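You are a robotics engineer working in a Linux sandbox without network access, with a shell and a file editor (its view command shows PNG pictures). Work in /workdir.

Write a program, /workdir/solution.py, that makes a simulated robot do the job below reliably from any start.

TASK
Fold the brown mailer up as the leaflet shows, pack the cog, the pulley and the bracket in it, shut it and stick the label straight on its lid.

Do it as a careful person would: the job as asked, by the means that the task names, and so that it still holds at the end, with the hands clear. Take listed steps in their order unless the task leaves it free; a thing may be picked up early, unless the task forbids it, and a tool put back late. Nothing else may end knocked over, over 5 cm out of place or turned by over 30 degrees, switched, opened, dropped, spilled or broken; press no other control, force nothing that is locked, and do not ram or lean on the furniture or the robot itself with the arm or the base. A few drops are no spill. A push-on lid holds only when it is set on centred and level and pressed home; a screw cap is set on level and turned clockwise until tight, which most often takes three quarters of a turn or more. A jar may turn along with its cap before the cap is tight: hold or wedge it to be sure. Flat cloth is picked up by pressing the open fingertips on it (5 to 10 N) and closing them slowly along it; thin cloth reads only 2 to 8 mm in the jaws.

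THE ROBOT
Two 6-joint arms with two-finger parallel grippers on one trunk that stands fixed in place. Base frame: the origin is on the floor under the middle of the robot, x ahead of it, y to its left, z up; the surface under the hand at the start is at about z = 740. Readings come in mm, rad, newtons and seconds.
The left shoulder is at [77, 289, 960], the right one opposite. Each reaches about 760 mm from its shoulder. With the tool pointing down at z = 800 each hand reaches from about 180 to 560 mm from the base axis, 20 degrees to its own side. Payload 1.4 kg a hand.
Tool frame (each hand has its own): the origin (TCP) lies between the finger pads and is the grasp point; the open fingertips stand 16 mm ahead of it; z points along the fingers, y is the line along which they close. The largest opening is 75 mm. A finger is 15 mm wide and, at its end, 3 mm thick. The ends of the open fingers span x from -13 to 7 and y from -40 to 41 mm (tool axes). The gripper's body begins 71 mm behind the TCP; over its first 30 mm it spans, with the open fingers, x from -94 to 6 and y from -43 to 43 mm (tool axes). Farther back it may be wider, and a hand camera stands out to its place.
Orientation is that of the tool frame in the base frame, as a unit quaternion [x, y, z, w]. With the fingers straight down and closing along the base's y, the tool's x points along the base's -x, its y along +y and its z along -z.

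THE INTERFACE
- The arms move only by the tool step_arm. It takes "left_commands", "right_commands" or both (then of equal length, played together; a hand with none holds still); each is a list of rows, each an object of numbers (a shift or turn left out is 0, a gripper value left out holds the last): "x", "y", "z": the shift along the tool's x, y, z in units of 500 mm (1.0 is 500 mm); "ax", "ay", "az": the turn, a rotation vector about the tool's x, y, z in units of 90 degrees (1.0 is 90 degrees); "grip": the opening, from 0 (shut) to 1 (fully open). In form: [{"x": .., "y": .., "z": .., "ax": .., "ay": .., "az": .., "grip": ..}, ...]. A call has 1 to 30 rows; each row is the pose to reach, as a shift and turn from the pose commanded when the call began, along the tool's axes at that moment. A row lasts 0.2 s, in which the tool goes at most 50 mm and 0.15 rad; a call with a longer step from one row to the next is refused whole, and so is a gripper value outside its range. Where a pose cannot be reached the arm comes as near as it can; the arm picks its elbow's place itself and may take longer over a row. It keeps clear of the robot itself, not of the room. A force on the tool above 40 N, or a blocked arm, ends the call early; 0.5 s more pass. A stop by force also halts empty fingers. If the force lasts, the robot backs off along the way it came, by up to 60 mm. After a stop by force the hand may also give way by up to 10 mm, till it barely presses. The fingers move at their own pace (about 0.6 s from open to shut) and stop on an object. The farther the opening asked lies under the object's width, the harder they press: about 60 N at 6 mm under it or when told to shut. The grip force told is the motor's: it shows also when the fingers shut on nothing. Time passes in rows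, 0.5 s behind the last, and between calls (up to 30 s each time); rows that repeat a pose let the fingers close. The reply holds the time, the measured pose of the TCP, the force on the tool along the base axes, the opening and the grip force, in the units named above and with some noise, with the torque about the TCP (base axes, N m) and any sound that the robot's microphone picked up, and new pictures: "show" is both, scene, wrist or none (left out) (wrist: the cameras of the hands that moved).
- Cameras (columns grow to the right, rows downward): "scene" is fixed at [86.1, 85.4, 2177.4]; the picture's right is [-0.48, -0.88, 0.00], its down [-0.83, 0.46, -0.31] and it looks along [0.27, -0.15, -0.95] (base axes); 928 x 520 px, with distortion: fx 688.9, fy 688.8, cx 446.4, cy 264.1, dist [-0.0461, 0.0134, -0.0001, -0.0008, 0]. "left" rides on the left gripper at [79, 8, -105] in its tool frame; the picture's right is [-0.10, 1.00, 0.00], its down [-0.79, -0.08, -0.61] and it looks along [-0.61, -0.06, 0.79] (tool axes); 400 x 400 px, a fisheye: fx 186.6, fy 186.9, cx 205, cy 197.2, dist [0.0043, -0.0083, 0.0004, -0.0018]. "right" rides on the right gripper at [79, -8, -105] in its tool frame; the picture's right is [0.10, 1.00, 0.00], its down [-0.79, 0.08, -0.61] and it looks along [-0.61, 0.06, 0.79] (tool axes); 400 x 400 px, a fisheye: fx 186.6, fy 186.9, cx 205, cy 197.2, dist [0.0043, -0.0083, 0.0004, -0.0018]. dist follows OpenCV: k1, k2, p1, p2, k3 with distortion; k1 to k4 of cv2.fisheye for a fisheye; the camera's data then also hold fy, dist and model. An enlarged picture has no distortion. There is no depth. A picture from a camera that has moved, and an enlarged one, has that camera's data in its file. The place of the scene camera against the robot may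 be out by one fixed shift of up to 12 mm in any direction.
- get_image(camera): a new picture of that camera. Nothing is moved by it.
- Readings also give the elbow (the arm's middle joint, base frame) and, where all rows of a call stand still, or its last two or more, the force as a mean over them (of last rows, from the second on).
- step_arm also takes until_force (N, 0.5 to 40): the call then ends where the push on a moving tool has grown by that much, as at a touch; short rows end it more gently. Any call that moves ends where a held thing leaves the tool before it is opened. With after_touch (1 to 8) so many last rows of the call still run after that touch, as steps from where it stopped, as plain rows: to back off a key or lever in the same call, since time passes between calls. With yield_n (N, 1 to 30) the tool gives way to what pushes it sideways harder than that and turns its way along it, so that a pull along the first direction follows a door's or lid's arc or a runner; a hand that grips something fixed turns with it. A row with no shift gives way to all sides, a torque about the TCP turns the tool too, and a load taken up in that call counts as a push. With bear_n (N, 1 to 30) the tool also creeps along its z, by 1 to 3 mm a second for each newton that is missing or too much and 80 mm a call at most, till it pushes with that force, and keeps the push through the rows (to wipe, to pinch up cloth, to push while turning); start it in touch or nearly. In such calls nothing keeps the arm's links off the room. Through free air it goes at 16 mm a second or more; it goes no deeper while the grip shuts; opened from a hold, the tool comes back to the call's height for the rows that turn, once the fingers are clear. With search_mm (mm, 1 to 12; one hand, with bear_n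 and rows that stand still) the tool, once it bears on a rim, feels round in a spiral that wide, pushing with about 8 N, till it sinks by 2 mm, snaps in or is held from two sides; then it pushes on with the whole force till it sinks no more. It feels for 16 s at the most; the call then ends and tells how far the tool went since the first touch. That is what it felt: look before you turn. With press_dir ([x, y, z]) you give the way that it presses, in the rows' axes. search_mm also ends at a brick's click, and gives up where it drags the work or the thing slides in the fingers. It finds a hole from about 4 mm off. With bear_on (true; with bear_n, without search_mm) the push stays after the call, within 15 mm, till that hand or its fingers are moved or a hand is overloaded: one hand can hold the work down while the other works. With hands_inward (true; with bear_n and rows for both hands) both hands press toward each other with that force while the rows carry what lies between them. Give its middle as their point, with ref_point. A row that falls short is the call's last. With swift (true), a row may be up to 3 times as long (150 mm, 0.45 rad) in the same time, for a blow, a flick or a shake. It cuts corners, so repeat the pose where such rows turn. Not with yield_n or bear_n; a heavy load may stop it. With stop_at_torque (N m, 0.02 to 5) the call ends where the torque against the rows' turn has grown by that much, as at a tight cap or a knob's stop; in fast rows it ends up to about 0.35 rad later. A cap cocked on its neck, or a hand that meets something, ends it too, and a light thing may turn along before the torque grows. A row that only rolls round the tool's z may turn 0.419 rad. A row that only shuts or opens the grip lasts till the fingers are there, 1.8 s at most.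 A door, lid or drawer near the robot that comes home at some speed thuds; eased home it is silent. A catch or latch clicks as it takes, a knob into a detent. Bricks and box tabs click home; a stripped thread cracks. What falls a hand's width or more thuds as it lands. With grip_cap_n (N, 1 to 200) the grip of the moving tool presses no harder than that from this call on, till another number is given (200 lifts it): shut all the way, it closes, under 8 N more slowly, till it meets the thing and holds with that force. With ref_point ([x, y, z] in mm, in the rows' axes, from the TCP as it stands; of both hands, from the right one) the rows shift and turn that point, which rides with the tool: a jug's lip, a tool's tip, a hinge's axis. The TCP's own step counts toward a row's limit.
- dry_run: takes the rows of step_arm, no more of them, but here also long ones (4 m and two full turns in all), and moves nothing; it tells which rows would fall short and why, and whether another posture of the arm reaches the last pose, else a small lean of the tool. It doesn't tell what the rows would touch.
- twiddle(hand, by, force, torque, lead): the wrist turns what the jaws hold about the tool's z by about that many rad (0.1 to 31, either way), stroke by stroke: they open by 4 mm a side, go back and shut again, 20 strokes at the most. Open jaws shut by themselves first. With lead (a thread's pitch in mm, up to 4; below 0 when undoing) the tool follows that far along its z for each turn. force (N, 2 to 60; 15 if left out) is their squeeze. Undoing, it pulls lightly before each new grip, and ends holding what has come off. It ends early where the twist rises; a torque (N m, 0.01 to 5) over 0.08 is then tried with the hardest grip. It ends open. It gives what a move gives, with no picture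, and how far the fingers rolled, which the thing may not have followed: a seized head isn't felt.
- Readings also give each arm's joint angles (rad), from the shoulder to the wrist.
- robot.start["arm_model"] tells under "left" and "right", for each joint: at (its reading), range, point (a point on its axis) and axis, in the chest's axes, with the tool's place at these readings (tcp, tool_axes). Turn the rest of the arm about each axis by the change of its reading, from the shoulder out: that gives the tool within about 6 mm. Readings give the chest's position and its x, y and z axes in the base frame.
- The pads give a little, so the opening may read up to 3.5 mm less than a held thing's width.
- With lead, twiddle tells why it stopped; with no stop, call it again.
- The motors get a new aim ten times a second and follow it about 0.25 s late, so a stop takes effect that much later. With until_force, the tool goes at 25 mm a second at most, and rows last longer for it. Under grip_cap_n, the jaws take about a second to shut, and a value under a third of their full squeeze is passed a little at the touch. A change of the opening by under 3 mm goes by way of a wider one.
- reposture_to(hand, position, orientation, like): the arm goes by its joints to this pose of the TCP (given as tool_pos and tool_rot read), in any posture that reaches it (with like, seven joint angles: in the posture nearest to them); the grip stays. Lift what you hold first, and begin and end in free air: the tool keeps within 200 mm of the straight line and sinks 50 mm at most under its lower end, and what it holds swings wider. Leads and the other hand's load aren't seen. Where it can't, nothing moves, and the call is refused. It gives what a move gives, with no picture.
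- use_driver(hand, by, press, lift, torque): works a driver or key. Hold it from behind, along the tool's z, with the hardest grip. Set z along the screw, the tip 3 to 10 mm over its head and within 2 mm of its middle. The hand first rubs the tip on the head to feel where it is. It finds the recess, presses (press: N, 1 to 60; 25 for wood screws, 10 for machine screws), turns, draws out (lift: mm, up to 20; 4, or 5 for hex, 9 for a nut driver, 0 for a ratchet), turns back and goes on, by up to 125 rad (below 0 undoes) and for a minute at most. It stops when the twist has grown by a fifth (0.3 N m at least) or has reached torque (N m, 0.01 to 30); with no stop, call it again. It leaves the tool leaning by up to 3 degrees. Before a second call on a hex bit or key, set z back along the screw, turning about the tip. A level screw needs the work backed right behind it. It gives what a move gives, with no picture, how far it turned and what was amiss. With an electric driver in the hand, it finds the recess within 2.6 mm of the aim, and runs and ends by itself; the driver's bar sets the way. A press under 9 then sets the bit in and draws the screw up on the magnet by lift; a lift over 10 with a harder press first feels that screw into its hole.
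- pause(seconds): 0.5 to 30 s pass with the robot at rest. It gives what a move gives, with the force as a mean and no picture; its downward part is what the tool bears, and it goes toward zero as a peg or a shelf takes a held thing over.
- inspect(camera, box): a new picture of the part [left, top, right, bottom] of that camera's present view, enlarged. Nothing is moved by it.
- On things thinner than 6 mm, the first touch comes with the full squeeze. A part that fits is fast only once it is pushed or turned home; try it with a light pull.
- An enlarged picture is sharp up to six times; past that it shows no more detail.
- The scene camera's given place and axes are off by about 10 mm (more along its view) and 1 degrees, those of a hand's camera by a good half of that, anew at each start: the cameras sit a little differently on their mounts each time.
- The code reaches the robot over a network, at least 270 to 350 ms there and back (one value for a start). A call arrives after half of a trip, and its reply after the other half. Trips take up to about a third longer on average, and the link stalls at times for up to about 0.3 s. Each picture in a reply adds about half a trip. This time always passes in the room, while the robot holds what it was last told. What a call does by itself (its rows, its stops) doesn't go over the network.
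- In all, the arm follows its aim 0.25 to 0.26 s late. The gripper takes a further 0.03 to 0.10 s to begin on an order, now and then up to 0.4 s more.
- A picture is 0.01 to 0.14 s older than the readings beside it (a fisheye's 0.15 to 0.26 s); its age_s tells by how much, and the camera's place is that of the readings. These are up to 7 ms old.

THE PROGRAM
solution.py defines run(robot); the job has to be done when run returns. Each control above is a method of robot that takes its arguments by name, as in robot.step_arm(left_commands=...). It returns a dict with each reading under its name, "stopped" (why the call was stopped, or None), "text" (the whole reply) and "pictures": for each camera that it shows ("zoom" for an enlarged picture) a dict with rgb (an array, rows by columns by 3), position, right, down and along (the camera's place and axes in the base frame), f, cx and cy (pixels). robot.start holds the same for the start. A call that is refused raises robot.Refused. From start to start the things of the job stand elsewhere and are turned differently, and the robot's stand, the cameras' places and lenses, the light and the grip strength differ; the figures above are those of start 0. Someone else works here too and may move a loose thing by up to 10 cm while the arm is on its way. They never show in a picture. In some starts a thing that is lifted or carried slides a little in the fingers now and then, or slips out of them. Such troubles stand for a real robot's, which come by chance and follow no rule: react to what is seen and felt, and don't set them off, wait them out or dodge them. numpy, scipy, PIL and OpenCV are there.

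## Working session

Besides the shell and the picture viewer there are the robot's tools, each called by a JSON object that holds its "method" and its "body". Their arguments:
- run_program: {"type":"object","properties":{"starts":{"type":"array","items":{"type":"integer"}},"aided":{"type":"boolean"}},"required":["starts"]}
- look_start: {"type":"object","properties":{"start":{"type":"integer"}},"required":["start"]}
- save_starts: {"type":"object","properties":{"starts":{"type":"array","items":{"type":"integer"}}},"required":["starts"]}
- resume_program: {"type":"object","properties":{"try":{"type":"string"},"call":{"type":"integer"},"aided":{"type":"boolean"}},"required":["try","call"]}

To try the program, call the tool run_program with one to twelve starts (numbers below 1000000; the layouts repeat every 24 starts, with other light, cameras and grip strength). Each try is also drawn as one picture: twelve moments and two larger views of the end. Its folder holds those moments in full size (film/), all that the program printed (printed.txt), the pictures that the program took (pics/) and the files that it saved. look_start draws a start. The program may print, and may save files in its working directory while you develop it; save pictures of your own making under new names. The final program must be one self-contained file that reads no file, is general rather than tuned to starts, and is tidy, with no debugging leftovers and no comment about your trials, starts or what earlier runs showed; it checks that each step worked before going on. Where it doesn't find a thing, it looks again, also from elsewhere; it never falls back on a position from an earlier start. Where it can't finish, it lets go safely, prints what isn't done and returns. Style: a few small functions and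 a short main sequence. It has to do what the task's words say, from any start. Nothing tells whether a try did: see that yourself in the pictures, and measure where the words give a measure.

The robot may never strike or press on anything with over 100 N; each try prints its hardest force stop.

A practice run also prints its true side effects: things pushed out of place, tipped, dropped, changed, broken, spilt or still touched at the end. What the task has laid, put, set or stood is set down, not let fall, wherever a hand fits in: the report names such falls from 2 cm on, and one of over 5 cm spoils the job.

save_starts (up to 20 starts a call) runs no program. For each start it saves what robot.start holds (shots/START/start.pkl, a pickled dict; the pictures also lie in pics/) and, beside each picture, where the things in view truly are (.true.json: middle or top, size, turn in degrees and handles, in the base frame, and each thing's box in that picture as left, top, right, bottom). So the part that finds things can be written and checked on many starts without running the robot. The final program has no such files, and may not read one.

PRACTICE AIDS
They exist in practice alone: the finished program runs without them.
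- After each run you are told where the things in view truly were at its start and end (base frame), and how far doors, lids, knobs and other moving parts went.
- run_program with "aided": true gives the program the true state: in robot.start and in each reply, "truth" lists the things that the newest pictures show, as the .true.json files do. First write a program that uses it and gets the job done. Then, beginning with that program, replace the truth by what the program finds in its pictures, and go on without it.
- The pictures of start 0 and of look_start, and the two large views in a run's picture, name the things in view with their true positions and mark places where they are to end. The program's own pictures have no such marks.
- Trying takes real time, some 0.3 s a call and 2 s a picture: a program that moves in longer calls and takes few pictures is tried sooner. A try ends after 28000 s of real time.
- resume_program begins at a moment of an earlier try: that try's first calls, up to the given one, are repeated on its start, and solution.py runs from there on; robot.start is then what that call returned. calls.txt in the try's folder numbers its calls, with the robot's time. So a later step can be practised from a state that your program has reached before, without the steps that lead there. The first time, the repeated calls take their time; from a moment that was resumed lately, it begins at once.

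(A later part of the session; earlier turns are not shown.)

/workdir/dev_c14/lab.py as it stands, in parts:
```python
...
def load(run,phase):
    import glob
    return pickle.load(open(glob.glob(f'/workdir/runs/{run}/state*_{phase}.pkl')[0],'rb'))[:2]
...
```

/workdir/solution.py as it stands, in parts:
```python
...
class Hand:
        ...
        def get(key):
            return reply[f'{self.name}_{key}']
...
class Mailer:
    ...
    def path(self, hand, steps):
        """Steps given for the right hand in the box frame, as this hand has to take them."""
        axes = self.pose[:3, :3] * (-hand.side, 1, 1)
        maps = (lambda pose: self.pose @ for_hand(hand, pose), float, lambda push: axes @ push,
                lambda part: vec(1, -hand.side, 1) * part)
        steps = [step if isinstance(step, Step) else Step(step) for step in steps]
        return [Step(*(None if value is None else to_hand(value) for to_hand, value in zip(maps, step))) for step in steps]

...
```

{"method": "run_program", "body": {"starts": [115,118,119,120,121,122,123,124,125,126,127,128]}}

```text
start 115: the program ran to its end; ended at 1138 s after 565 calls; force stops 0; side effects: none; picture: runs/116_start115/film.png
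truly, at the start (base frame, mm): brown mailer middle [437.0, 35.0, 741.0], turned 114.0 degrees; cog middle [518.0, 377.0, 748.0], turned 43.0 degrees; brown mailer inside top [434.0, 34.0, 743.0], turned 114.0 degrees; pulley middle [558.0, 257.0, 748.0], turned 147.0 degrees; bracket middle [497.0, 276.0, 748.0], turned 88.0 degrees; label middle [417.0, -362.0, 815.0], turned -83.0 degrees; brown mailer lid middle [282.0, -32.0, 741.0], turned to -0.0 degrees (shut 90.0, open 0.0); brown mailer tuck flap middle [208.0, -64.0, 741.0], turned to -0.0 degrees (shut 90.0, open 0.0); brown mailer left lid wing middle [325.0, -130.0, 741.0], turned to 0.0 degrees (shut 90.0, open 0.0); brown mailer back wall middle [359.0, 1.0, 741.0], turned to -0.0 degrees (shut 90.0, open 0.0); brown mailer right lid wing middle [240.0, 66.0, 741.0], turned to 0.0 degrees (shut 90.0, open 0.0); brown mailer left back ear middle [405.0, -102.0, 741.0], turned to 0.0 degrees (shut 90.0, open 0.0); brown mailer right back ear middle [315.0, 105.0, 741.0], turned to 0.0 degrees (shut 90.0, open 0.0); brown mailer left outer wall middle [488.0, -82.0, 741.0], turned to -0.0 degrees (shut 90.0, open 0.0); brown mailer right outer wall middle [386.0, 152.0, 741.0], turned to -0.0 degrees (shut 90.0, open 0.0); brown mailer left wall top middle [503.0, -116.0, 741.0], turned to -0.0 degrees (shut 90.0, open 0.0)
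truly, at the end (base frame, mm): brown mailer middle [417.0, 52.0, 741.0], turned -91.0 degrees; cog middle [422.0, 6.0, 751.0], turned 18.0 degrees; brown mailer inside top [421.0, 52.0, 743.0], turned -91.0 degrees; pulley middle [447.0, 49.0, 751.0], turned 151.0 degrees; bracket middle [409.0, 94.0, 751.0], turned 95.0 degrees; label middle [419.0, 31.0, 809.0], turned -90.0 degrees; label feeder middle [459.0, -357.0, 777.0], turned -84.0 degrees
truly, parts that move: brown mailer lid turns from 90 (shut) to 0 (open) degrees: -0 at the start, -1.9 to 91.6 on the way, 91.5 at the end; brown mailer tuck flap turns from 90 (shut) to 0 (open) degrees: -0 at the start, -0.5 to 120.7 on the way, 87.9 at the end; brown mailer left lid wing turns from 90 (shut) to 0 (open) degrees: 0 at the start, -4.9 to 166.7 on the way, 89.1 at the end; brown mailer back wall turns from 90 (shut) to 0 (open) degrees: -0 at the start, -0.3 to 144.8 on the way, 91.1 at the end; brown mailer right lid wing turns from 90 (shut) to 0 (open) degrees: 0 at the start, -1.3 to 166.7 on the way, 90 at the end; brown mailer left back ear turns from 90 (shut) to 0 (open) degrees: 0 at the start, -5.9 to 152.2 on the way, 89.5 at the end; brown mailer right back ear turns from 90 (shut) to 0 (open) degrees: 0 at the start, -16.7 to 148.6 on the way, 89.5 at the end; brown mailer left outer wall turns from 90 (shut) to 0 (open) degrees: -0 at the start, -0.1 to 90.3 on the way, 89.6 at the end
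The mailer is folded, packed, shut and labelled.

start 118: the program ran to its end; ended at 1153 s after 562 calls; force stops 0; side effects: none; picture: runs/116_start118/film.png
truly, at the start (base frame, mm): brown mailer middle [536.0, 82.0, 741.0], turned 143.0 degrees; cog middle [551.0, 510.0, 748.0], turned 37.0 degrees; brown mailer inside top [534.0, 79.0, 743.0], turned 143.0 degrees; pulley middle [325.0, 352.0, 748.0], turned -128.0 degrees; bracket middle [612.0, 414.0, 748.0], turned 67.0 degrees; label middle [538.0, -260.0, 815.0], turned -90.0 degrees; brown mailer right lid wing middle [349.0, 10.0, 741.0], turned to 0.0 degrees (shut 90.0, open 0.0); brown mailer right back ear middle [395.0, 82.0, 741.0], turned to 0.0 degrees (shut 90.0, open 0.0); brown mailer tuck flap middle [387.0, -119.0, 741.0], turned to -0.0 degrees (shut 90.0, open 0.0); brown mailer lid middle [435.0, -54.0, 741.0], turned to -0.0 degrees (shut 90.0, open 0.0); brown mailer back wall middle [485.0, 13.0, 741.0], turned to -0.0 degrees (shut 90.0, open 0.0); brown mailer right wall top middle [404.0, 180.0, 741.0], turned to -0.0 degrees (shut 90.0, open 0.0); brown mailer right outer wall middle [434.0, 158.0, 741.0], turned to -0.0 degrees (shut 90.0, open 0.0); brown mailer right inner wall middle [374.0, 202.0, 741.0], turned to -0.0 degrees (shut 90.0, open 0.0); brown mailer left lid wing middle [521.0, -118.0, 741.0], turned to 0.0 degrees (shut 90.0, open 0.0); brown mailer left back ear middle [576.0, -53.0, 741.0], turned to 0.0 degrees (shut 90.0, open 0.0)
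truly, at the end (base frame, mm): brown mailer middle [389.0, 132.0, 741.0], turned -91.0 degrees; cog middle [389.0, 86.0, 751.0], turned 9.0 degrees; brown mailer inside top [393.0, 132.0, 743.0], turned -91.0 degrees; bracket middle [385.0, 177.0, 751.0], turned 95.0 degrees; label middle [388.0, 110.0, 809.0], turned -90.0 degrees; brown mailer left wall top middle [391.0, 222.0, 810.0], turned to 90.1 degrees (shut 90.0, open 0.0); brown mailer left front ear middle [358.0, 222.0, 776.0], turned to 89.4 degrees (shut 90.0, open 0.0)
truly, parts that move: brown mailer right lid wing turns from 90 (shut) to 0 (open) degrees: 0 at the start, 0 to 166.6 on the way, 89.1 at the end; brown mailer right back ear turns from 90 (shut) to 0 (open) degrees: 0 at the start, -18.1 to 146.6 on the way, 89.5 at the end; brown mailer tuck flap turns from 90 (shut) to 0 (open) degrees: -0 at the start, -0.3 to 127.4 on the way, 87.9 at the end; brown mailer lid turns from 90 (shut) to 0 (open) degrees: -0 at the start, -2.7 to 91.7 on the way, 91.5 at the end; brown mailer back wall turns from 90 (shut) to 0 (open) degrees: -0 at the start, -0.2 to 145.1 on the way, 91.1 at the end; brown mailer right wall top turns from 90 (shut) to 0 (open) degrees: -0 at the start, -0.1 to 90 on the way, 86.1 at the end; brown mailer right outer wall turns from 90 (shut) to 0 (open) degrees: -0 at the start, -0.1 to 90.3 on the way, 89.6 at the end; brown mailer right inner wall turns from 90 (shut) to 0 (open) degrees: -0 at the start, -0.1 to 115.7 on the way, 93.3 at the end
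The mailer is folded, packed, shut and labelled.

start 119: the program ran to its end; ended at 1091 s after 543 calls; force stops 0; side effects: none; picture: runs/116_start119/film.png
truly, at the start (base frame, mm): brown mailer middle [361.0, -120.0, 741.0], turned -79.0 degrees; cog middle [357.0, 314.0, 748.0], turned -80.0 degrees; brown mailer inside top [365.0, -120.0, 743.0], turned -79.0 degrees; pulley middle [433.0, 158.0, 748.0], turned 104.0 degrees; bracket middle [540.0, 93.0, 748.0], turned -122.0 degrees; label middle [369.0, -443.0, 815.0], turned -100.0 degrees; brown mailer front wall middle [277.0, -136.0, 741.0], turned to 0.0 degrees (shut 90.0, open 0.0); brown mailer left front ear middle [257.0, -26.0, 741.0], turned to -0.0 degrees (shut 90.0, open 0.0); brown mailer right front ear middle [299.0, -247.0, 741.0], turned to -0.0 degrees (shut 90.0, open 0.0); brown mailer left outer wall middle [337.0, 5.0, 741.0], turned to -0.0 degrees (shut 90.0, open 0.0); brown mailer right outer wall middle [385.0, -246.0, 741.0], turned to -0.0 degrees (shut 90.0, open 0.0); brown mailer back wall middle [445.0, -104.0, 741.0], turned to -0.0 degrees (shut 90.0, open 0.0); brown mailer left wall top middle [330.0, 41.0, 741.0], turned to -0.0 degrees (shut 90.0, open 0.0); brown mailer right wall top middle [392.0, -282.0, 741.0], turned to -0.0 degrees (shut 90.0, open 0.0); brown mailer left back ear middle [422.0, 6.0, 741.0], turned to 0.0 degrees (shut 90.0, open 0.0); brown mailer right back ear middle [464.0, -215.0, 741.0], turned to 0.0 degrees (shut 90.0, open 0.0)
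truly, at the end (base frame, mm): brown mailer middle [400.0, 30.0, 741.0], turned -89.0 degrees; cog middle [411.0, -22.0, 751.0], turned -108.0 degrees; brown mailer inside top [404.0, 30.0, 743.0], turned -89.0 degrees; pulley middle [431.0, 22.0, 751.0], turned 126.0 degrees; bracket middle [429.0, 73.0, 751.0], turned -83.0 degrees; label middle [401.0, 7.0, 809.0], turned -90.0 degrees; label feeder middle [412.0, -450.0, 777.0], turned -100.0 degrees
truly, parts that move: brown mailer front wall turns from 90 (shut) to 0 (open) degrees: 0 at the start, 0 to 149.8 on the way, 85.2 at the end; brown mailer left front ear turns from 90 (shut) to 0 (open) degrees: -0 at the start, -35.1 to 172 on the way, 89.4 at the end; brown mailer right front ear turns from 90 (shut) to 0 (open) degrees: -0 at the start, -35.1 to 172 on the way, 89.6 at the end; brown mailer left outer wall turns from 90 (shut) to 0 (open) degrees: -0 at the start, -1.5 to 90.2 on the way, 89.6 at the end; brown mailer right outer wall turns from 90 (shut) to 0 (open) degrees: -0 at the start, -0.1 to 90.4 on the way, 89.6 at the end; brown mailer back wall turns from 90 (shut) to 0 (open) degrees: -0 at the start, -0.4 to 144.9 on the way, 91.1 at the end; brown mailer left wall top turns from 90 (shut) to 0 (open) degrees: -0 at the start, -0 to 93.2 on the way, 88.6 at the end; brown mailer right wall top turns from 90 (shut) to 0 (open) degrees: -0 at the start, -0 to 89.4 on the way, 85 at the end
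The mailer is folded, packed, shut and labelled.

start 120: the program ran to its end; ended at 1093 s after 540 calls; force stops 0; side effects: none; picture: runs/116_start120/film.png
truly, at the start (base frame, mm): brown mailer middle [445.0, -136.0, 741.0], turned -81.0 degrees; cog middle [510.0, 370.0, 748.0], turned 41.0 degrees; brown mailer inside top [449.0, -136.0, 743.0], turned -81.0 degrees; pulley middle [349.0, 250.0, 748.0], turned -14.0 degrees; bracket middle [406.0, 326.0, 748.0], turned 146.0 degrees; label middle [429.0, -450.0, 815.0], turned -106.0 degrees; brown mailer left inner wall middle [413.0, 62.0, 741.0], turned to -0.0 degrees (shut 90.0, open 0.0); brown mailer left wall top middle [419.0, 26.0, 741.0], turned to -0.0 degrees (shut 90.0, open 0.0); brown mailer front wall middle [361.0, -150.0, 741.0], turned to 0.0 degrees (shut 90.0, open 0.0); brown mailer left outer wall middle [425.0, -11.0, 741.0], turned to -0.0 degrees (shut 90.0, open 0.0); brown mailer left front ear middle [344.0, -39.0, 741.0], turned to -0.0 degrees (shut 90.0, open 0.0); brown mailer right front ear middle [381.0, -261.0, 741.0], turned to -0.0 degrees (shut 90.0, open 0.0); brown mailer left back ear middle [510.0, -12.0, 741.0], turned to 0.0 degrees (shut 90.0, open 0.0); brown mailer right outer wall middle [466.0, -262.0, 741.0], turned to -0.0 degrees (shut 90.0, open 0.0); brown mailer right wall top middle [472.0, -299.0, 741.0], turned to -0.0 degrees (shut 90.0, open 0.0); brown mailer back wall middle [530.0, -122.0, 741.0], turned to -0.0 degrees (shut 90.0, open 0.0)
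truly, at the end (base frame, mm): brown mailer middle [418.0, 26.0, 741.0], turned -90.0 degrees; cog middle [419.0, -19.0, 751.0], turned 17.0 degrees; brown mailer inside top [422.0, 26.0, 743.0], turned -90.0 degrees; pulley middle [448.0, 17.0, 751.0], turned 6.0 degrees; bracket middle [435.0, 69.0, 751.0], turned -82.0 degrees; label middle [421.0, 5.0, 809.0], turned -90.0 degrees; label feeder middle [470.0, -462.0, 777.0], turned -106.0 degrees
truly, parts that move: brown mailer left inner wall turns from 90 (shut) to 0 (open) degrees: -0 at the start, -0.1 to 122.7 on the way, 91.2 at the end; brown mailer left wall top turns from 90 (shut) to 0 (open) degrees: -0 at the start, -0 to 93 on the way, 88.2 at the end; brown mailer front wall turns from 90 (shut) to 0 (open) degrees: 0 at the start, 0 to 147.1 on the way, 83.1 at the end; brown mailer left outer wall turns from 90 (shut) to 0 (open) degrees: -0 at the start, -0.8 to 90.4 on the way, 89.6 at the end; brown mailer left front ear turns from 90 (shut) to 0 (open) degrees: -0 at the start, -27 to 172 on the way, 89.5 at the end; brown mailer right front ear turns from 90 (shut) to 0 (open) degrees: -0 at the start, -27 to 172 on the way, 89.6 at the end; brown mailer left back ear turns from 90 (shut) to 0 (open) degrees: 0 at the start, -6.1 to 152 on the way, 89.5 at the end; brown mailer right outer wall turns from 90 (shut) to 0 (open) degrees: -0 at the start, -0.1 to 90.3 on the way, 89.6 at the end
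The mailer is folded, packed, shut and labelled.

start 121: the program ran to its end; ended at 1081 s after 547 calls; force stops 0; side effects: none; picture: runs/116_start121/film.png
truly, at the start (base frame, mm): brown mailer middle [298.0, -69.0, 741.0], turned -105.0 degrees; cog middle [435.0, 305.0, 748.0], turned -142.0 degrees; brown mailer inside top [302.0, -71.0, 743.0], turned -105.0 degrees; pulley middle [444.0, 194.0, 748.0], turned -36.0 degrees; bracket middle [269.0, 163.0, 748.0], turned -173.0 degrees; label middle [519.0, -320.0, 815.0], turned -55.0 degrees; brown mailer front wall middle [216.0, -47.0, 741.0], turned to 0.0 degrees (shut 90.0, open 0.0); brown mailer left inner wall middle [350.0, 125.0, 741.0], turned to -0.0 degrees (shut 90.0, open 0.0); brown mailer right front ear middle [187.0, -156.0, 741.0], turned to -0.0 degrees (shut 90.0, open 0.0); brown mailer left wall top middle [341.0, 90.0, 741.0], turned to -0.0 degrees (shut 90.0, open 0.0); brown mailer right outer wall middle [265.0, -193.0, 741.0], turned to -0.0 degrees (shut 90.0, open 0.0); brown mailer left outer wall middle [331.0, 54.0, 741.0], turned to -0.0 degrees (shut 90.0, open 0.0); brown mailer left front ear middle [246.0, 61.0, 741.0], turned to -0.0 degrees (shut 90.0, open 0.0); brown mailer back wall middle [381.0, -92.0, 741.0], turned to -0.0 degrees (shut 90.0, open 0.0); brown mailer right wall top middle [255.0, -229.0, 741.0], turned to -0.0 degrees (shut 90.0, open 0.0); brown mailer right back ear middle [350.0, -200.0, 741.0], turned to 0.0 degrees (shut 90.0, open 0.0)
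truly, at the end (base frame, mm): brown mailer middle [402.0, 97.0, 741.0], turned -89.0 degrees; cog middle [402.0, 55.0, 751.0], turned -148.0 degrees; brown mailer inside top [406.0, 97.0, 743.0], turned -89.0 degrees; pulley middle [433.0, 93.0, 751.0], turned -29.0 degrees; bracket middle [418.0, 144.0, 751.0], turned -80.0 degrees; label middle [406.0, 76.0, 809.0], turned -88.0 degrees
truly, parts that move: brown mailer front wall turns from 90 (shut) to 0 (open) degrees: 0 at the start, 0 to 149 on the way, 88.1 at the end; brown mailer left inner wall turns from 90 (shut) to 0 (open) degrees: -0 at the start, -0.1 to 120.6 on the way, 90.8 at the end; brown mailer right front ear turns from 90 (shut) to 0 (open) degrees: -0 at the start, -33.1 to 172 on the way, 89.6 at the end; brown mailer left wall top turns from 90 (shut) to 0 (open) degrees: -0 at the start, -0 to 93.1 on the way, 88.6 at the end; brown mailer right outer wall turns from 90 (shut) to 0 (open) degrees: -0 at the start, -0.1 to 90.3 on the way, 89.6 at the end; brown mailer left outer wall turns from 90 (shut) to 0 (open) degrees: -0 at the start, -0.1 to 90.4 on the way, 89.6 at the end; brown mailer left front ear turns from 90 (shut) to 0 (open) degrees: -0 at the start, -33.1 to 172 on the way, 89.4 at the end; brown mailer back wall turns from 90 (shut) to 0 (open) degrees: -0 at the start, -0.4 to 145.2 on the way, 91.1 at the end
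The mailer is folded, packed, shut and labelled.

start 122: the program ran to its end; ended at 1057 s after 515 calls; force stops 0; side effects: none; picture: runs/116_start122/film.png
truly, at the start (base frame, mm): brown mailer middle [448.0, 29.0, 741.0], turned -48.0 degrees; cog middle [357.0, 429.0, 748.0], turned 130.0 degrees; brown mailer inside top [451.0, 31.0, 743.0], turned -48.0 degrees; pulley middle [554.0, 421.0, 748.0], turned 157.0 degrees; bracket middle [391.0, 264.0, 748.0], turned -66.0 degrees; label middle [474.0, -330.0, 815.0], turned -98.0 degrees; brown mailer left inner wall middle [312.0, 177.0, 741.0], turned to -0.0 degrees (shut 90.0, open 0.0); brown mailer left wall top middle [337.0, 150.0, 741.0], turned to -0.0 degrees (shut 90.0, open 0.0); brown mailer left outer wall middle [362.0, 123.0, 741.0], turned to -0.0 degrees (shut 90.0, open 0.0); brown mailer left back ear middle [434.0, 168.0, 741.0], turned to 0.0 degrees (shut 90.0, open 0.0); brown mailer left front ear middle [310.0, 55.0, 741.0], turned to -0.0 degrees (shut 90.0, open 0.0); brown mailer left lid wing middle [500.0, 221.0, 741.0], turned to 0.0 degrees (shut 90.0, open 0.0); label feeder middle [516.0, -336.0, 777.0], turned -98.0 degrees; brown mailer back wall middle [511.0, 86.0, 741.0], turned to -0.0 degrees (shut 90.0, open 0.0); brown mailer lid middle [573.0, 143.0, 741.0], turned to -0.0 degrees (shut 90.0, open 0.0); brown mailer front wall middle [385.0, -29.0, 741.0], turned to 0.0 degrees (shut 90.0, open 0.0)
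truly, at the end (base frame, mm): brown mailer middle [414.0, 96.0, 741.0], turned -89.0 degrees; brown mailer inside top [418.0, 96.0, 743.0], turned -89.0 degrees; pulley middle [440.0, 95.0, 751.0], turned 143.0 degrees; bracket middle [429.0, 140.0, 751.0], turned -89.0 degrees; label middle [415.0, 72.0, 809.0], turned -89.0 degrees; label feeder middle [516.0, -336.0, 777.0], turned -98.0 degrees
truly, parts that move: brown mailer left inner wall turns from 90 (shut) to 0 (open) degrees: -0 at the start, -0.1 to 118.9 on the way, 90 at the end; brown mailer left wall top turns from 90 (shut) to 0 (open) degrees: -0 at the start, -0 to 94 on the way, 89.4 at the end; brown mailer left outer wall turns from 90 (shut) to 0 (open) degrees: -0 at the start, -0.8 to 90.3 on the way, 89.6 at the end; brown mailer left back ear turns from 90 (shut) to 0 (open) degrees: 0 at the start, -6 to 155.4 on the way, 89.5 at the end; brown mailer left front ear turns from 90 (shut) to 0 (open) degrees: -0 at the start, -31.5 to 172 on the way, 89.4 at the end; brown mailer left lid wing turns from 90 (shut) to 0 (open) degrees: 0 at the start, -1.5 to 166.1 on the way, 89.1 at the end; brown mailer back wall turns from 90 (shut) to 0 (open) degrees: -0 at the start, -0.3 to 144.9 on the way, 91.1 at the end; brown mailer lid turns from 90 (shut) to 0 (open) degrees: -0 at the start, -2.4 to 92 on the way, 91.5 at the end
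The mailer is folded, packed, shut and labelled.

start 123: the program ran to its end; ended at 1186 s after 573 calls; force stops 0; side effects: none; picture: runs/116_start123/film.png
truly, at the start (base frame, mm): brown mailer middle [515.0, 59.0, 741.0], turned 132.0 degrees; cog middle [479.0, 294.0, 748.0], turned 91.0 degrees; brown mailer inside top [512.0, 56.0, 743.0], turned 132.0 degrees; pulley middle [322.0, 489.0, 748.0], turned 100.0 degrees; bracket middle [592.0, 302.0, 748.0], turned 154.0 degrees; label middle [358.0, -309.0, 815.0], turned -75.0 degrees; brown mailer right lid wing middle [318.0, 24.0, 741.0], turned to 0.0 degrees (shut 90.0, open 0.0); brown mailer tuck flap middle [330.0, -109.0, 741.0], turned to -0.0 degrees (shut 90.0, open 0.0); brown mailer lid middle [390.0, -55.0, 741.0], turned to -0.0 degrees (shut 90.0, open 0.0); brown mailer right back ear middle [377.0, 86.0, 741.0], turned to 0.0 degrees (shut 90.0, open 0.0); brown mailer back wall middle [452.0, 1.0, 741.0], turned to -0.0 degrees (shut 90.0, open 0.0); brown mailer left lid wing middle [462.0, -134.0, 741.0], turned to 0.0 degrees (shut 90.0, open 0.0); brown mailer right outer wall middle [429.0, 153.0, 741.0], turned to -0.0 degrees (shut 90.0, open 0.0); brown mailer right wall top middle [404.0, 181.0, 741.0], turned to -0.0 degrees (shut 90.0, open 0.0); brown mailer right inner wall middle [380.0, 208.0, 741.0], turned to -0.0 degrees (shut 90.0, open 0.0); brown mailer left back ear middle [529.0, -81.0, 741.0], turned to 0.0 degrees (shut 90.0, open 0.0)
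truly, at the end (base frame, mm): brown mailer middle [415.0, 107.0, 741.0], turned -89.0 degrees; cog middle [418.0, 63.0, 751.0], turned 81.0 degrees; brown mailer inside top [419.0, 107.0, 743.0], turned -89.0 degrees; bracket middle [402.0, 147.0, 751.0], turned 101.0 degrees; label middle [416.0, 85.0, 809.0], turned -88.0 degrees; label feeder middle [399.0, -298.0, 777.0], turned -75.0 degrees; brown mailer left wall top middle [413.0, 197.0, 809.0], turned to 90.6 degrees (shut 90.0, open 0.0)
truly, parts that move: brown mailer right lid wing turns from 90 (shut) to 0 (open) degrees: 0 at the start, -1.3 to 163.5 on the way, 89.6 at the end; brown mailer tuck flap turns from 90 (shut) to 0 (open) degrees: -0 at the start, -0 to 125.2 on the way, 88.1 at the end; brown mailer lid turns from 90 (shut) to 0 (open) degrees: -0 at the start, -3.3 to 91.7 on the way, 91.5 at the end; brown mailer right back ear turns from 90 (shut) to 0 (open) degrees: 0 at the start, -19.6 to 154.1 on the way, 89.5 at the end; brown mailer back wall turns from 90 (shut) to 0 (open) degrees: -0 at the start, -0.2 to 145.3 on the way, 91.1 at the end; brown mailer left lid wing turns from 90 (shut) to 0 (open) degrees: 0 at the start, -3.6 to 166 on the way, 89.1 at the end; brown mailer right outer wall turns from 90 (shut) to 0 (open) degrees: -0 at the start, -0.1 to 90 on the way, 89.6 at the end; brown mailer right wall top turns from 90 (shut) to 0 (open) degrees: -0 at the start, -0.1 to 90.8 on the way, 87.1 at the end
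The mailer is folded, packed, shut and labelled.

start 124: the program ran to its end; ended at 1131 s after 574 calls; force stops 0; side effects: none; picture: runs/116_start124/film.png
truly, at the start (base frame, mm): brown mailer middle [478.0, -143.0, 741.0], turned 155.0 degrees; cog middle [440.0, 164.0, 748.0], turned 141.0 degrees; brown mailer inside top [476.0, -147.0, 743.0], turned 155.0 degrees; pulley middle [592.0, 128.0, 748.0], turned -144.0 degrees; bracket middle [358.0, 361.0, 748.0], turned 47.0 degrees; label middle [571.0, -465.0, 815.0], turned -121.0 degrees; brown mailer right back ear middle [340.0, -171.0, 741.0], turned to 0.0 degrees (shut 90.0, open 0.0); brown mailer right lid wing middle [309.0, -250.0, 741.0], turned to 0.0 degrees (shut 90.0, open 0.0); brown mailer back wall middle [441.0, -220.0, 741.0], turned to -0.0 degrees (shut 90.0, open 0.0); brown mailer lid middle [405.0, -296.0, 741.0], turned to -0.0 degrees (shut 90.0, open 0.0); brown mailer right outer wall middle [363.0, -88.0, 741.0], turned to -0.0 degrees (shut 90.0, open 0.0); brown mailer right wall top middle [329.0, -72.0, 741.0], turned to -0.0 degrees (shut 90.0, open 0.0); brown mailer right inner wall middle [296.0, -57.0, 741.0], turned to -0.0 degrees (shut 90.0, open 0.0); brown mailer tuck flap middle [371.0, -369.0, 741.0], turned to -0.0 degrees (shut 90.0, open 0.0); brown mailer right front ear middle [412.0, -19.0, 741.0], turned to -0.0 degrees (shut 90.0, open 0.0); brown mailer left lid wing middle [502.0, -341.0, 741.0], turned to 0.0 degrees (shut 90.0, open 0.0)
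truly, at the end (base frame, mm): brown mailer middle [396.0, 31.0, 741.0], turned -89.0 degrees; cog middle [401.0, -15.0, 751.0], turned 139.0 degrees; brown mailer inside top [400.0, 31.0, 743.0], turned -89.0 degrees; pulley middle [427.0, 27.0, 751.0], turned -126.0 degrees; bracket middle [391.0, 73.0, 751.0], turned 92.0 degrees; label middle [397.0, 8.0, 809.0], turned -90.0 degrees
truly, parts that move: brown mailer right back ear turns from 90 (shut) to 0 (open) degrees: 0 at the start, -18.6 to 149.7 on the way, 89.5 at the end; brown mailer right lid wing turns from 90 (shut) to 0 (open) degrees: 0 at the start, 0 to 166.1 on the way, 93.4 at the end; brown mailer back wall turns from 90 (shut) to 0 (open) degrees: -0 at the start, -0.3 to 145.1 on the way, 91.1 at the end; brown mailer lid turns from 90 (shut) to 0 (open) degrees: -0 at the start, -2 to 91.8 on the way, 91.6 at the end; brown mailer right outer wall turns from 90 (shut) to 0 (open) degrees: -0 at the start, -0.1 to 90.4 on the way, 89.6 at the end; brown mailer right wall top turns from 90 (shut) to 0 (open) degrees: -0 at the start, -0.1 to 89.3 on the way, 85.5 at the end; brown mailer right inner wall turns from 90 (shut) to 0 (open) degrees: -0 at the start, -0 to 114.7 on the way, 93.8 at the end; brown mailer tuck flap turns from 90 (shut) to 0 (open) degrees: -0 at the start, -0.4 to 122 on the way, 87.9 at the end
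The mailer is folded, packed, shut and labelled.

start 125: the program ran to its end; ended at 1065 s after 518 calls; force stops 0; side effects: none; picture: runs/116_start125/film.png
truly, at the start (base frame, mm): brown mailer middle [427.0, 176.0, 741.0], turned -114.0 degrees; cog middle [339.0, 399.0, 748.0], turned 60.0 degrees; brown mailer inside top [430.0, 174.0, 743.0], turned -114.0 degrees; pulley middle [293.0, 308.0, 748.0], turned -72.0 degrees; bracket middle [265.0, 411.0, 748.0], turned -67.0 degrees; label middle [478.0, -354.0, 815.0], turned -72.0 degrees; brown mailer right front ear middle [304.0, 107.0, 741.0], turned to -0.0 degrees (shut 90.0, open 0.0); brown mailer right wall top middle [359.0, 26.0, 741.0], turned to -0.0 degrees (shut 90.0, open 0.0); brown mailer right inner wall middle [344.0, -8.0, 741.0], turned to -0.0 degrees (shut 90.0, open 0.0); brown mailer left front ear middle [396.0, 313.0, 741.0], turned to -0.0 degrees (shut 90.0, open 0.0); brown mailer right outer wall middle [375.0, 60.0, 741.0], turned to -0.0 degrees (shut 90.0, open 0.0); brown mailer front wall middle [349.0, 211.0, 741.0], turned to 0.0 degrees (shut 90.0, open 0.0); brown mailer left outer wall middle [479.0, 292.0, 741.0], turned to -0.0 degrees (shut 90.0, open 0.0); brown mailer right back ear middle [457.0, 39.0, 741.0], turned to 0.0 degrees (shut 90.0, open 0.0); brown mailer left wall top middle [494.0, 327.0, 741.0], turned to -0.0 degrees (shut 90.0, open 0.0); brown mailer left inner wall middle [509.0, 360.0, 741.0], turned to -0.0 degrees (shut 90.0, open 0.0)
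truly, at the end (base frame, mm): brown mailer middle [403.0, 72.0, 741.0], turned -90.0 degrees; brown mailer inside top [407.0, 72.0, 743.0], turned -90.0 degrees; label middle [404.0, 53.0, 809.0], turned -90.0 degrees
truly, parts that move: brown mailer right front ear turns from 90 (shut) to 0 (open) degrees: -0 at the start, -31.2 to 172 on the way, 89.4 at the end; brown mailer right wall top turns from 90 (shut) to 0 (open) degrees: -0 at the start, -0 to 90.3 on the way, 86.5 at the end; brown mailer right inner wall turns from 90 (shut) to 0 (open) degrees: -0 at the start, -0.1 to 116.6 on the way, 92.9 at the end; brown mailer left front ear turns from 90 (shut) to 0 (open) degrees: -0 at the start, -31.2 to 172 on the way, 89.4 at the end; brown mailer right outer wall turns from 90 (shut) to 0 (open) degrees: -0 at the start, -0.1 to 90.4 on the way, 89.6 at the end; brown mailer front wall turns from 90 (shut) to 0 (open) degrees: 0 at the start, 0 to 148.6 on the way, 86.2 at the end; brown mailer left outer wall turns from 90 (shut) to 0 (open) degrees: -0 at the start, -0.1 to 90.3 on the way, 89.6 at the end; brown mailer right back ear turns from 90 (shut) to 0 (open) degrees: 0 at the start, -19.7 to 144.6 on the way, 89.5 at the end
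The mailer is folded, packed, shut and labelled.

start 126: the program ran to its end; ended at 1128 s after 548 calls; force stops 0; side effects: none; picture: runs/116_start126/film.png
truly, at the start (base frame, mm): brown mailer middle [466.0, -7.0, 741.0], turned -113.0 degrees; cog middle [709.0, 155.0, 748.0], turned -139.0 degrees; brown mailer inside top [470.0, -9.0, 743.0], turned -113.0 degrees; pulley middle [354.0, 224.0, 748.0], turned 31.0 degrees; bracket middle [581.0, 324.0, 748.0], turned 96.0 degrees; label middle [558.0, -283.0, 815.0], turned -103.0 degrees; brown mailer left front ear middle [434.0, 129.0, 741.0], turned to -0.0 degrees (shut 90.0, open 0.0); brown mailer front wall middle [388.0, 26.0, 741.0], turned to 0.0 degrees (shut 90.0, open 0.0); label feeder middle [600.0, -292.0, 777.0], turned -103.0 degrees; brown mailer right inner wall middle [386.0, -192.0, 741.0], turned to -0.0 degrees (shut 90.0, open 0.0); brown mailer left outer wall middle [517.0, 110.0, 741.0], turned to -0.0 degrees (shut 90.0, open 0.0); brown mailer left wall top middle [532.0, 144.0, 741.0], turned to -0.0 degrees (shut 90.0, open 0.0); brown mailer right front ear middle [344.0, -78.0, 741.0], turned to -0.0 degrees (shut 90.0, open 0.0); brown mailer left inner wall middle [546.0, 177.0, 741.0], turned to -0.0 degrees (shut 90.0, open 0.0); brown mailer right wall top middle [401.0, -159.0, 741.0], turned to -0.0 degrees (shut 90.0, open 0.0); brown mailer right outer wall middle [415.0, -125.0, 741.0], turned to -0.0 degrees (shut 90.0, open 0.0)
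truly, at the end (base frame, mm): brown mailer middle [400.0, 100.0, 741.0], turned -91.0 degrees; cog middle [407.0, 52.0, 751.0], turned -134.0 degrees; brown mailer inside top [404.0, 100.0, 743.0], turned -91.0 degrees; pulley middle [430.0, 97.0, 751.0], turned 42.0 degrees; bracket middle [396.0, 143.0, 751.0], turned 97.0 degrees; label middle [399.0, 78.0, 809.0], turned -90.0 degrees
truly, parts that move: brown mailer left front ear turns from 90 (shut) to 0 (open) degrees: -0 at the start, -34.3 to 172 on the way, 89.4 at the end; brown mailer front wall turns from 90 (shut) to 0 (open) degrees: 0 at the start, 0 to 149.3 on the way, 84.3 at the end; brown mailer right inner wall turns from 90 (shut) to 0 (open) degrees: -0 at the start, -0 to 112.3 on the way, 92.5 at the end; brown mailer left outer wall turns from 90 (shut) to 0 (open) degrees: -0 at the start, -2.6 to 90.1 on the way, 89.6 at the end; brown mailer left wall top turns from 90 (shut) to 0 (open) degrees: -0 at the start, -0 to 92.9 on the way, 88.8 at the end; brown mailer right front ear turns from 90 (shut) to 0 (open) degrees: -0 at the start, -34.3 to 172 on the way, 89.4 at the end; brown mailer left inner wall turns from 90 (shut) to 0 (open) degrees: -0 at the start, -0.1 to 121.6 on the way, 90.6 at the end; brown mailer right wall top turns from 90 (shut) to 0 (open) degrees: -0 at the start, -0 to 90.3 on the way, 86.9 at the end
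The mailer is folded, packed, shut and labelled.

start 127: the program ran to its end; ended at 1144 s after 561 calls; force stops 0; side effects: none; picture: runs/116_start127/film.png
truly, at the start (base frame, mm): brown mailer middle [384.0, -142.0, 741.0], turned 32.0 degrees; cog middle [332.0, 258.0, 748.0], turned -29.0 degrees; brown mailer inside top [382.0, -139.0, 743.0], turned 32.0 degrees; pulley middle [402.0, 312.0, 748.0], turned 114.0 degrees; bracket middle [500.0, 81.0, 748.0], turned -136.0 degrees; label middle [523.0, -407.0, 815.0], turned -90.0 degrees; brown mailer tuck flap middle [253.0, 71.0, 741.0], turned to -0.0 degrees (shut 90.0, open 0.0); brown mailer left outer wall middle [276.0, -209.0, 741.0], turned to -0.0 degrees (shut 90.0, open 0.0); brown mailer left back ear middle [244.0, -130.0, 741.0], turned to 0.0 degrees (shut 90.0, open 0.0); brown mailer right lid wing middle [386.0, 58.0, 741.0], turned to 0.0 degrees (shut 90.0, open 0.0); brown mailer left wall top middle [244.0, -229.0, 741.0], turned to -0.0 degrees (shut 90.0, open 0.0); brown mailer back wall middle [339.0, -69.0, 741.0], turned to -0.0 degrees (shut 90.0, open 0.0); brown mailer lid middle [295.0, 2.0, 741.0], turned to -0.0 degrees (shut 90.0, open 0.0); brown mailer left inner wall middle [213.0, -248.0, 741.0], turned to -0.0 degrees (shut 90.0, open 0.0); brown mailer left front ear middle [332.0, -273.0, 741.0], turned to -0.0 degrees (shut 90.0, open 0.0); brown mailer left lid wing middle [204.0, -54.0, 741.0], turned to 0.0 degrees (shut 90.0, open 0.0)
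truly, at the end (base frame, mm): brown mailer middle [407.0, 18.0, 741.0], turned -92.0 degrees; cog middle [403.0, -22.0, 751.0], turned -6.0 degrees; brown mailer inside top [411.0, 18.0, 743.0], turned -92.0 degrees; pulley middle [434.0, 18.0, 751.0], turned 109.0 degrees; bracket middle [425.0, 65.0, 751.0], turned -83.0 degrees; label middle [408.0, -4.0, 809.0], turned -92.0 degrees
truly, parts that move: brown mailer tuck flap turns from 90 (shut) to 0 (open) degrees: -0 at the start, -0.2 to 123.5 on the way, 88 at the end; brown mailer left outer wall turns from 90 (shut) to 0 (open) degrees: -0 at the start, -0.3 to 90.4 on the way, 89.6 at the end; brown mailer left back ear turns from 90 (shut) to 0 (open) degrees: 0 at the start, -6.8 to 154.5 on the way, 89.5 at the end; brown mailer right lid wing turns from 90 (shut) to 0 (open) degrees: 0 at the start, 0 to 165.5 on the way, 89.1 at the end; brown mailer left wall top turns from 90 (shut) to 0 (open) degrees: -0 at the start, -0 to 94.9 on the way, 89.9 at the end; brown mailer back wall turns from 90 (shut) to 0 (open) degrees: -0 at the start, -0.3 to 145.3 on the way, 91.1 at the end; brown mailer lid turns from 90 (shut) to 0 (open) degrees: -0 at the start, -2.4 to 91.6 on the way, 91.5 at the end; brown mailer left inner wall turns from 90 (shut) to 0 (open) degrees: -0 at the start, -0.1 to 116.9 on the way, 89.5 at the end
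The mailer is folded, packed, shut and labelled.

start 128: the program ran to its end; ended at 1064 s after 543 calls; force stops 0; side effects: none; picture: runs/116_start128/film.png
truly, at the start (base frame, mm): brown mailer middle [449.0, -118.0, 741.0], turned -66.0 degrees; cog middle [393.0, 354.0, 748.0], turned 81.0 degrees; brown mailer inside top [453.0, -116.0, 743.0], turned -66.0 degrees; pulley middle [503.0, 102.0, 748.0], turned -2.0 degrees; bracket middle [340.0, 217.0, 748.0], turned 100.0 degrees; label middle [378.0, -393.0, 815.0], turned -95.0 degrees; brown mailer left front ear middle [327.0, -49.0, 741.0], turned to -0.0 degrees (shut 90.0, open 0.0); brown mailer left inner wall middle [368.0, 66.0, 741.0], turned to -0.0 degrees (shut 90.0, open 0.0); brown mailer front wall middle [371.0, -152.0, 741.0], turned to 0.0 degrees (shut 90.0, open 0.0); brown mailer left wall top middle [383.0, 33.0, 741.0], turned to -0.0 degrees (shut 90.0, open 0.0); brown mailer left outer wall middle [398.0, -1.0, 741.0], turned to -0.0 degrees (shut 90.0, open 0.0); brown mailer right front ear middle [418.0, -255.0, 741.0], turned to -0.0 degrees (shut 90.0, open 0.0); brown mailer left back ear middle [481.0, 19.0, 741.0], turned to 0.0 degrees (shut 90.0, open 0.0); brown mailer back wall middle [528.0, -84.0, 741.0], turned to -0.0 degrees (shut 90.0, open 0.0); brown mailer right outer wall middle [501.0, -235.0, 741.0], turned to -0.0 degrees (shut 90.0, open 0.0); brown mailer left lid wing middle [561.0, 48.0, 741.0], turned to 0.0 degrees (shut 90.0, open 0.0)
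truly, at the end (base frame, mm): brown mailer middle [414.0, 17.0, 741.0], turned -90.0 degrees; cog middle [416.0, -29.0, 751.0], turned 56.0 degrees; brown mailer inside top [418.0, 16.0, 743.0], turned -90.0 degrees; pulley middle [444.0, 18.0, 751.0], turned 31.0 degrees; bracket middle [405.0, 61.0, 751.0], turned 99.0 degrees; label middle [413.0, -4.0, 809.0], turned -91.0 degrees; label feeder middle [420.0, -396.0, 777.0], turned -95.0 degrees
truly, parts that move: brown mailer left front ear turns from 90 (shut) to 0 (open) degrees: -0 at the start, -28.2 to 172 on the way, 89.4 at the end; brown mailer left inner wall turns from 90 (shut) to 0 (open) degrees: -0 at the start, -0 to 123 on the way, 91.1 at the end; brown mailer front wall turns from 90 (shut) to 0 (open) degrees: 0 at the start, 0 to 147.9 on the way, 84.7 at the end; brown mailer left wall top turns from 90 (shut) to 0 (open) degrees: -0 at the start, -0 to 93.4 on the way, 88.3 at the end; brown mailer left outer wall turns from 90 (shut) to 0 (open) degrees: -0 at the start, -0.3 to 90.2 on the way, 89.6 at the end; brown mailer right front ear turns from 90 (shut) to 0 (open) degrees: -0 at the start, -28.2 to 172 on the way, 89.5 at the end; brown mailer left back ear turns from 90 (shut) to 0 (open) degrees: 0 at the start, -6.4 to 148.2 on the way, 89.5 at the end; brown mailer back wall turns from 90 (shut) to 0 (open) degrees: -0 at the start, -0.6 to 144.9 on the way, 90.9 at the end
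The mailer is folded, packed, shut and labelled.
```

```bash
cd /workdir; python - <<'E'
from PIL import Image, ImageDraw
import glob, json, numpy as np, os
S=[115,118,119,120,121,122,123,124,125,126,127,128]
ends={115:(417,52),118:(389,132),119:(400,30),120:(418,26),121:(402,97),122:(414,96),123:(415,107),124:(396,31),125:(403,72),126:(400,100),127:(407,18),128:(414,17)}
def cam(f):
    return json.load(open(f[:-4]+'.json'))
def crop(f,p,r=150):
    c=cam(f); d=np.array([*p,775.])-np.array(c['position']); z=d@np.array(c['along'])
    fx=c.get('f',c.get('fx')); u=c['cx']+fx*(d@np.array(c['right']))/z; v=c['cy']+fx*(d@np.array(c['down']))/z; R=fx*r/z
    return Image.open(f).convert('RGB').crop((int(u-R),int(v-R),int(u+R),int(v+R))).resize((330,330),Image.BICUBIC)
A=Image.new('RGB',(1320,990)); B=Image.new('RGB',(1320,990))
import cv2
for i,s in enumerate(S):
    fs=[f for f in sorted(glob.glob(f'runs/116_start{s}/pics/*.png')) if cam(f)['position'][2]>1300]
    im=crop(fs[-1],ends[s]); ImageDraw.Draw(im).text((4,4),f'{s} {os.path.basename(fs[-1])}',fill='yellow'); A.paste(im,(i%4*330,i//4*330))
    best=None
    for f in fs[-32:]:
        im=crop(f,ends[s]); h=cv2.cvtColor(np.array(im)[70:260,70:260],cv2.COLOR_RGB2HSV).astype(int)
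        ok=(h[...,1]>90)&(h[...,2]>25)
        sc=min((ok&(h[...,0]>70)&(h[...,0]<100)).sum(),(ok&(h[...,0]>120)&(h[...,0]<160)).sum())
        if best is None or sc>best[0]: best=(sc,im,f)
    _,im,f=best; ImageDraw.Draw(im).text((4,4),f'{s} {os.path.basename(f)}',fill='yellow'); B.paste(im,(i%4*330,i//4*330))
A.save('/tmp/ends.png'); B.save('/tmp/insides.png')
E
cmp solution.py runs/116_start128/solution.py && echo same; grep -n "^import\|^from" solution.py; grep -n "open(\|\.save(\|imwrite\|pickle\|truth\|note(\|peek\|#D\|\.load(" solution.py; grep -n "#" solution.py | cut -c1-150; grep -n "print(" solution.py | cut -c1-150
```

```text
same
2:import re
3:from typing import NamedTuple
5:import cv2
6:import numpy as np
7:from scipy.optimize import least_squares
8:from scipy.spatial.transform import Rotation as Rot
10:# ---------------------------------------------------------------- geometry
15:TIP = np.array([0.0, 0.0, 16.0])            # middle of the shut fingertips, tool frame
104:# ---------------------------------------------------------------- arm kinematics
154:# ---------------------------------------------------------------- the mailer
155:# Box frame: origin on the table under the middle of the floor panel, x to the right wall, y to the lid.
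252:# ---------------------------------------------------------------- pictures
441:# ---------------------------------------------------------------- the arms
443:STIFFNESS = vec(80, 80, 80, 10, 10, 10)             # N m a radian
444:MOST_GIVE = 112.0                                   # mm; an arm farther from its command counts as blocked
445:FRICTION = vec(.004, .007, .004, .004, .004, .004)  # rad by which a joint trails its command
446:# Prior spread of an arm's errors: its base, joint zeros, sag under gravity, play, and the camera's mount.
706:# ---------------------------------------------------------------- calibration
841:# ---------------------------------------------------------------- handling the mailer
947:ABOVE = None        # the scene camera, where a hand may be named for its camera
1018:# ---------------------------------------------------------------- the parts
1041:PAD = (0.5, 0, -6)      # where the fingers hold a part (fingertip frame)
1223:# ---------------------------------------------------------------- the place to work
1225:# What the hands and the mailer sweep at the height of the things on the table (box frame).
1228:FEEDER = both_halves([(30, -40), (60, -16), (60, 102)])     # with the label that juts out from it, in the label's frame
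1663:# ---------------------------------------------------------------- shutting the lid
1809:# ---------------------------------------------------------------- the label
1812:LABEL_SPOT = vec(21, 2, 71)     # the label's middle on the lid (box frame)
1813:PINCH = vec(0, -28, 0)          # where the label is held (its own frame)
1814:LIP = vec(0, -13, 0)            # where it bends up from the feeder
1993:# ---------------------------------------------------------------- the job
2012:            print(f'Looking again: {trouble}.')
2077:            print(f'The {hand.name} hand stays where it is: {trouble}.')
2101:            print(f'Stopped because {trouble}. Not done: {"; ".join(what for _, what in JOB[i:])}.')
2103:    print('The mailer is folded, packed, shut and labelled.')
```

View /tmp/insides.png

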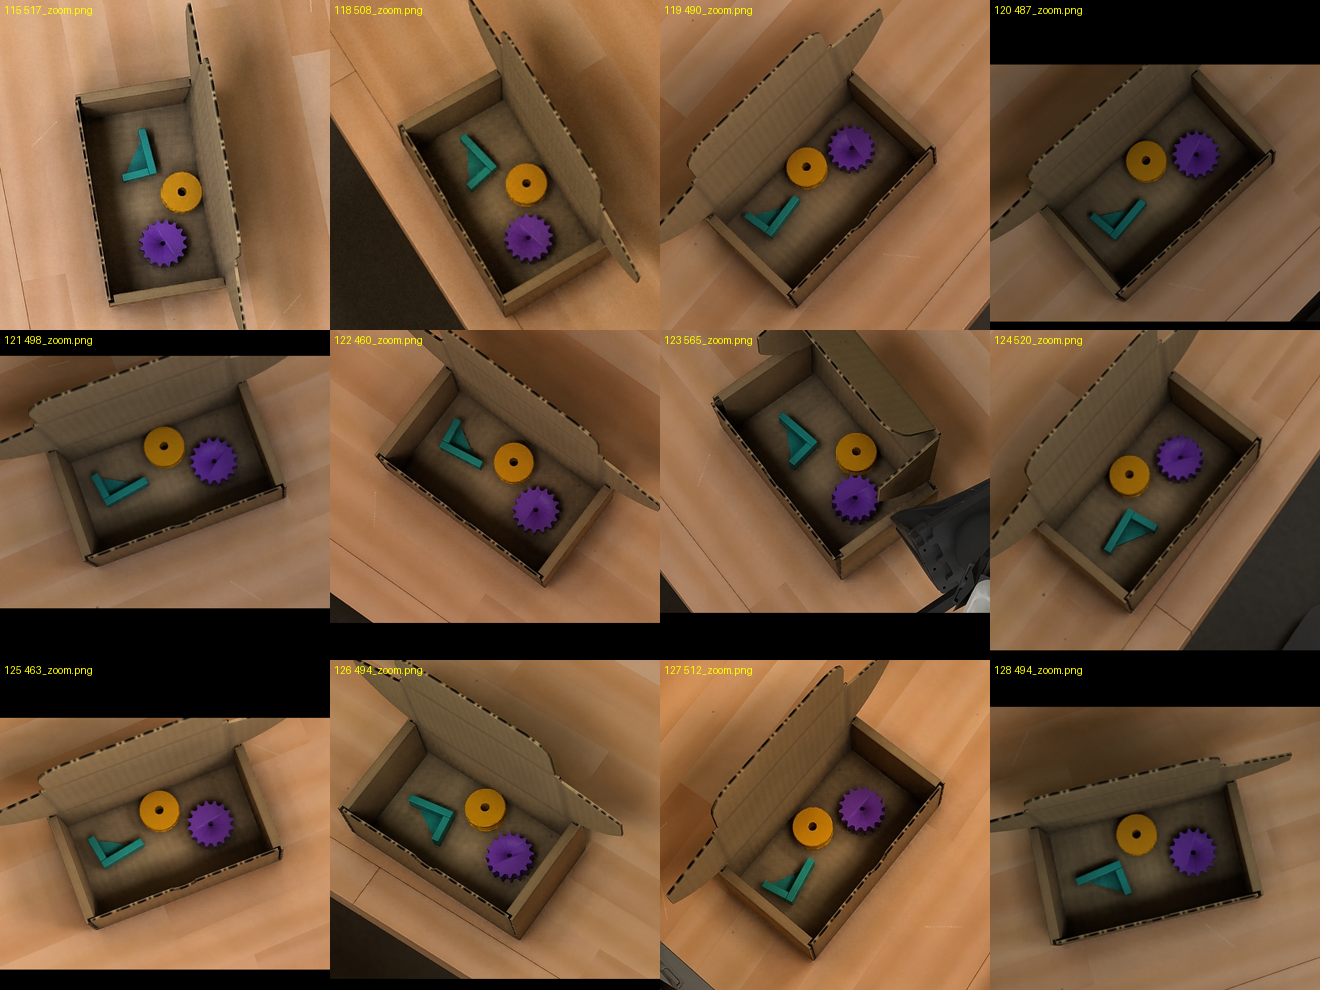

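View /tmp/ends.png

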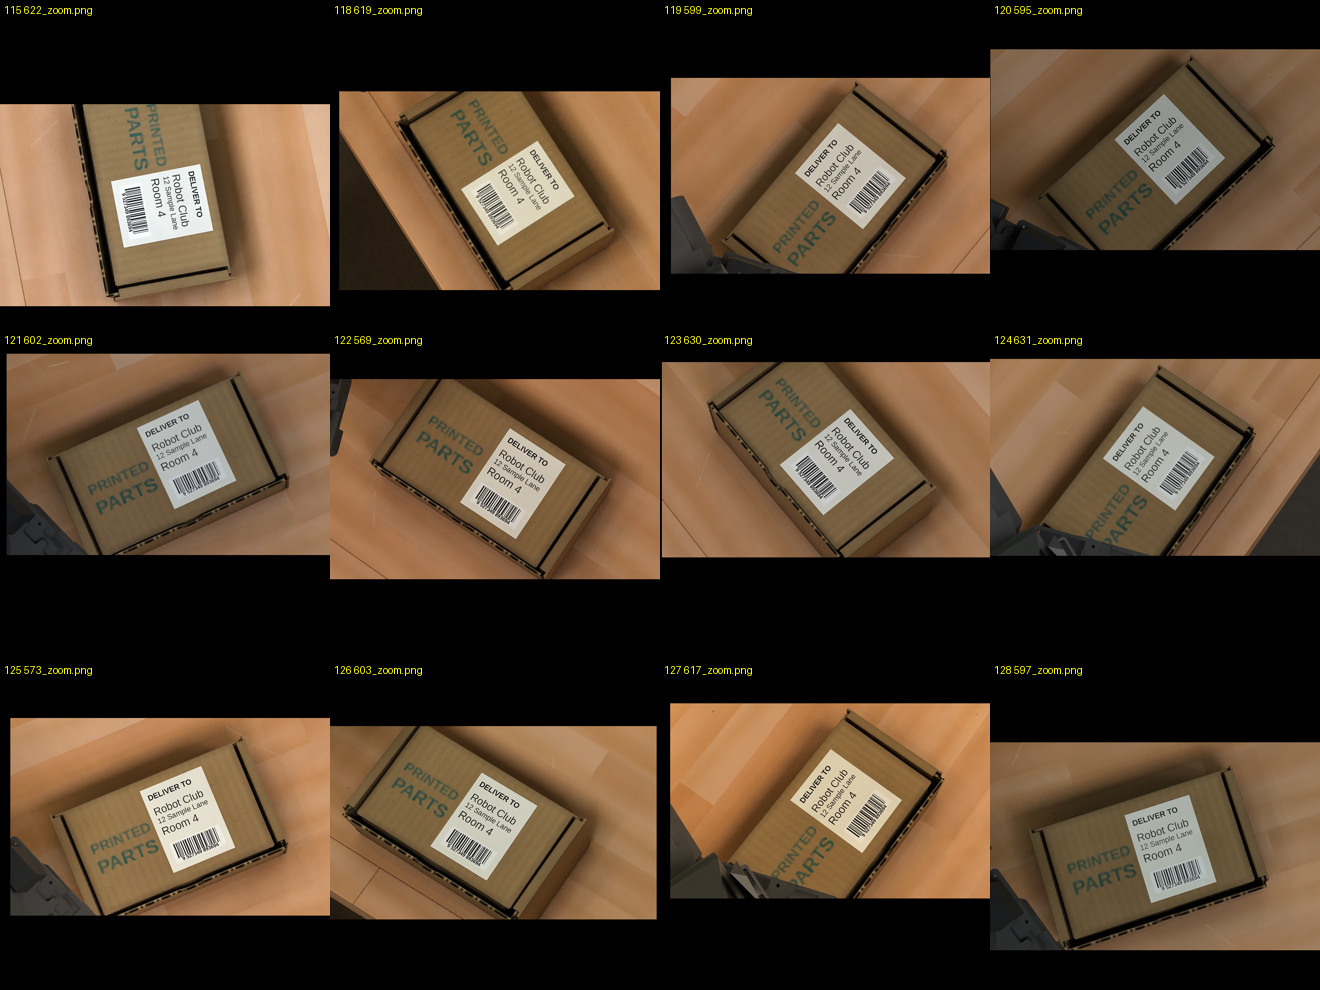

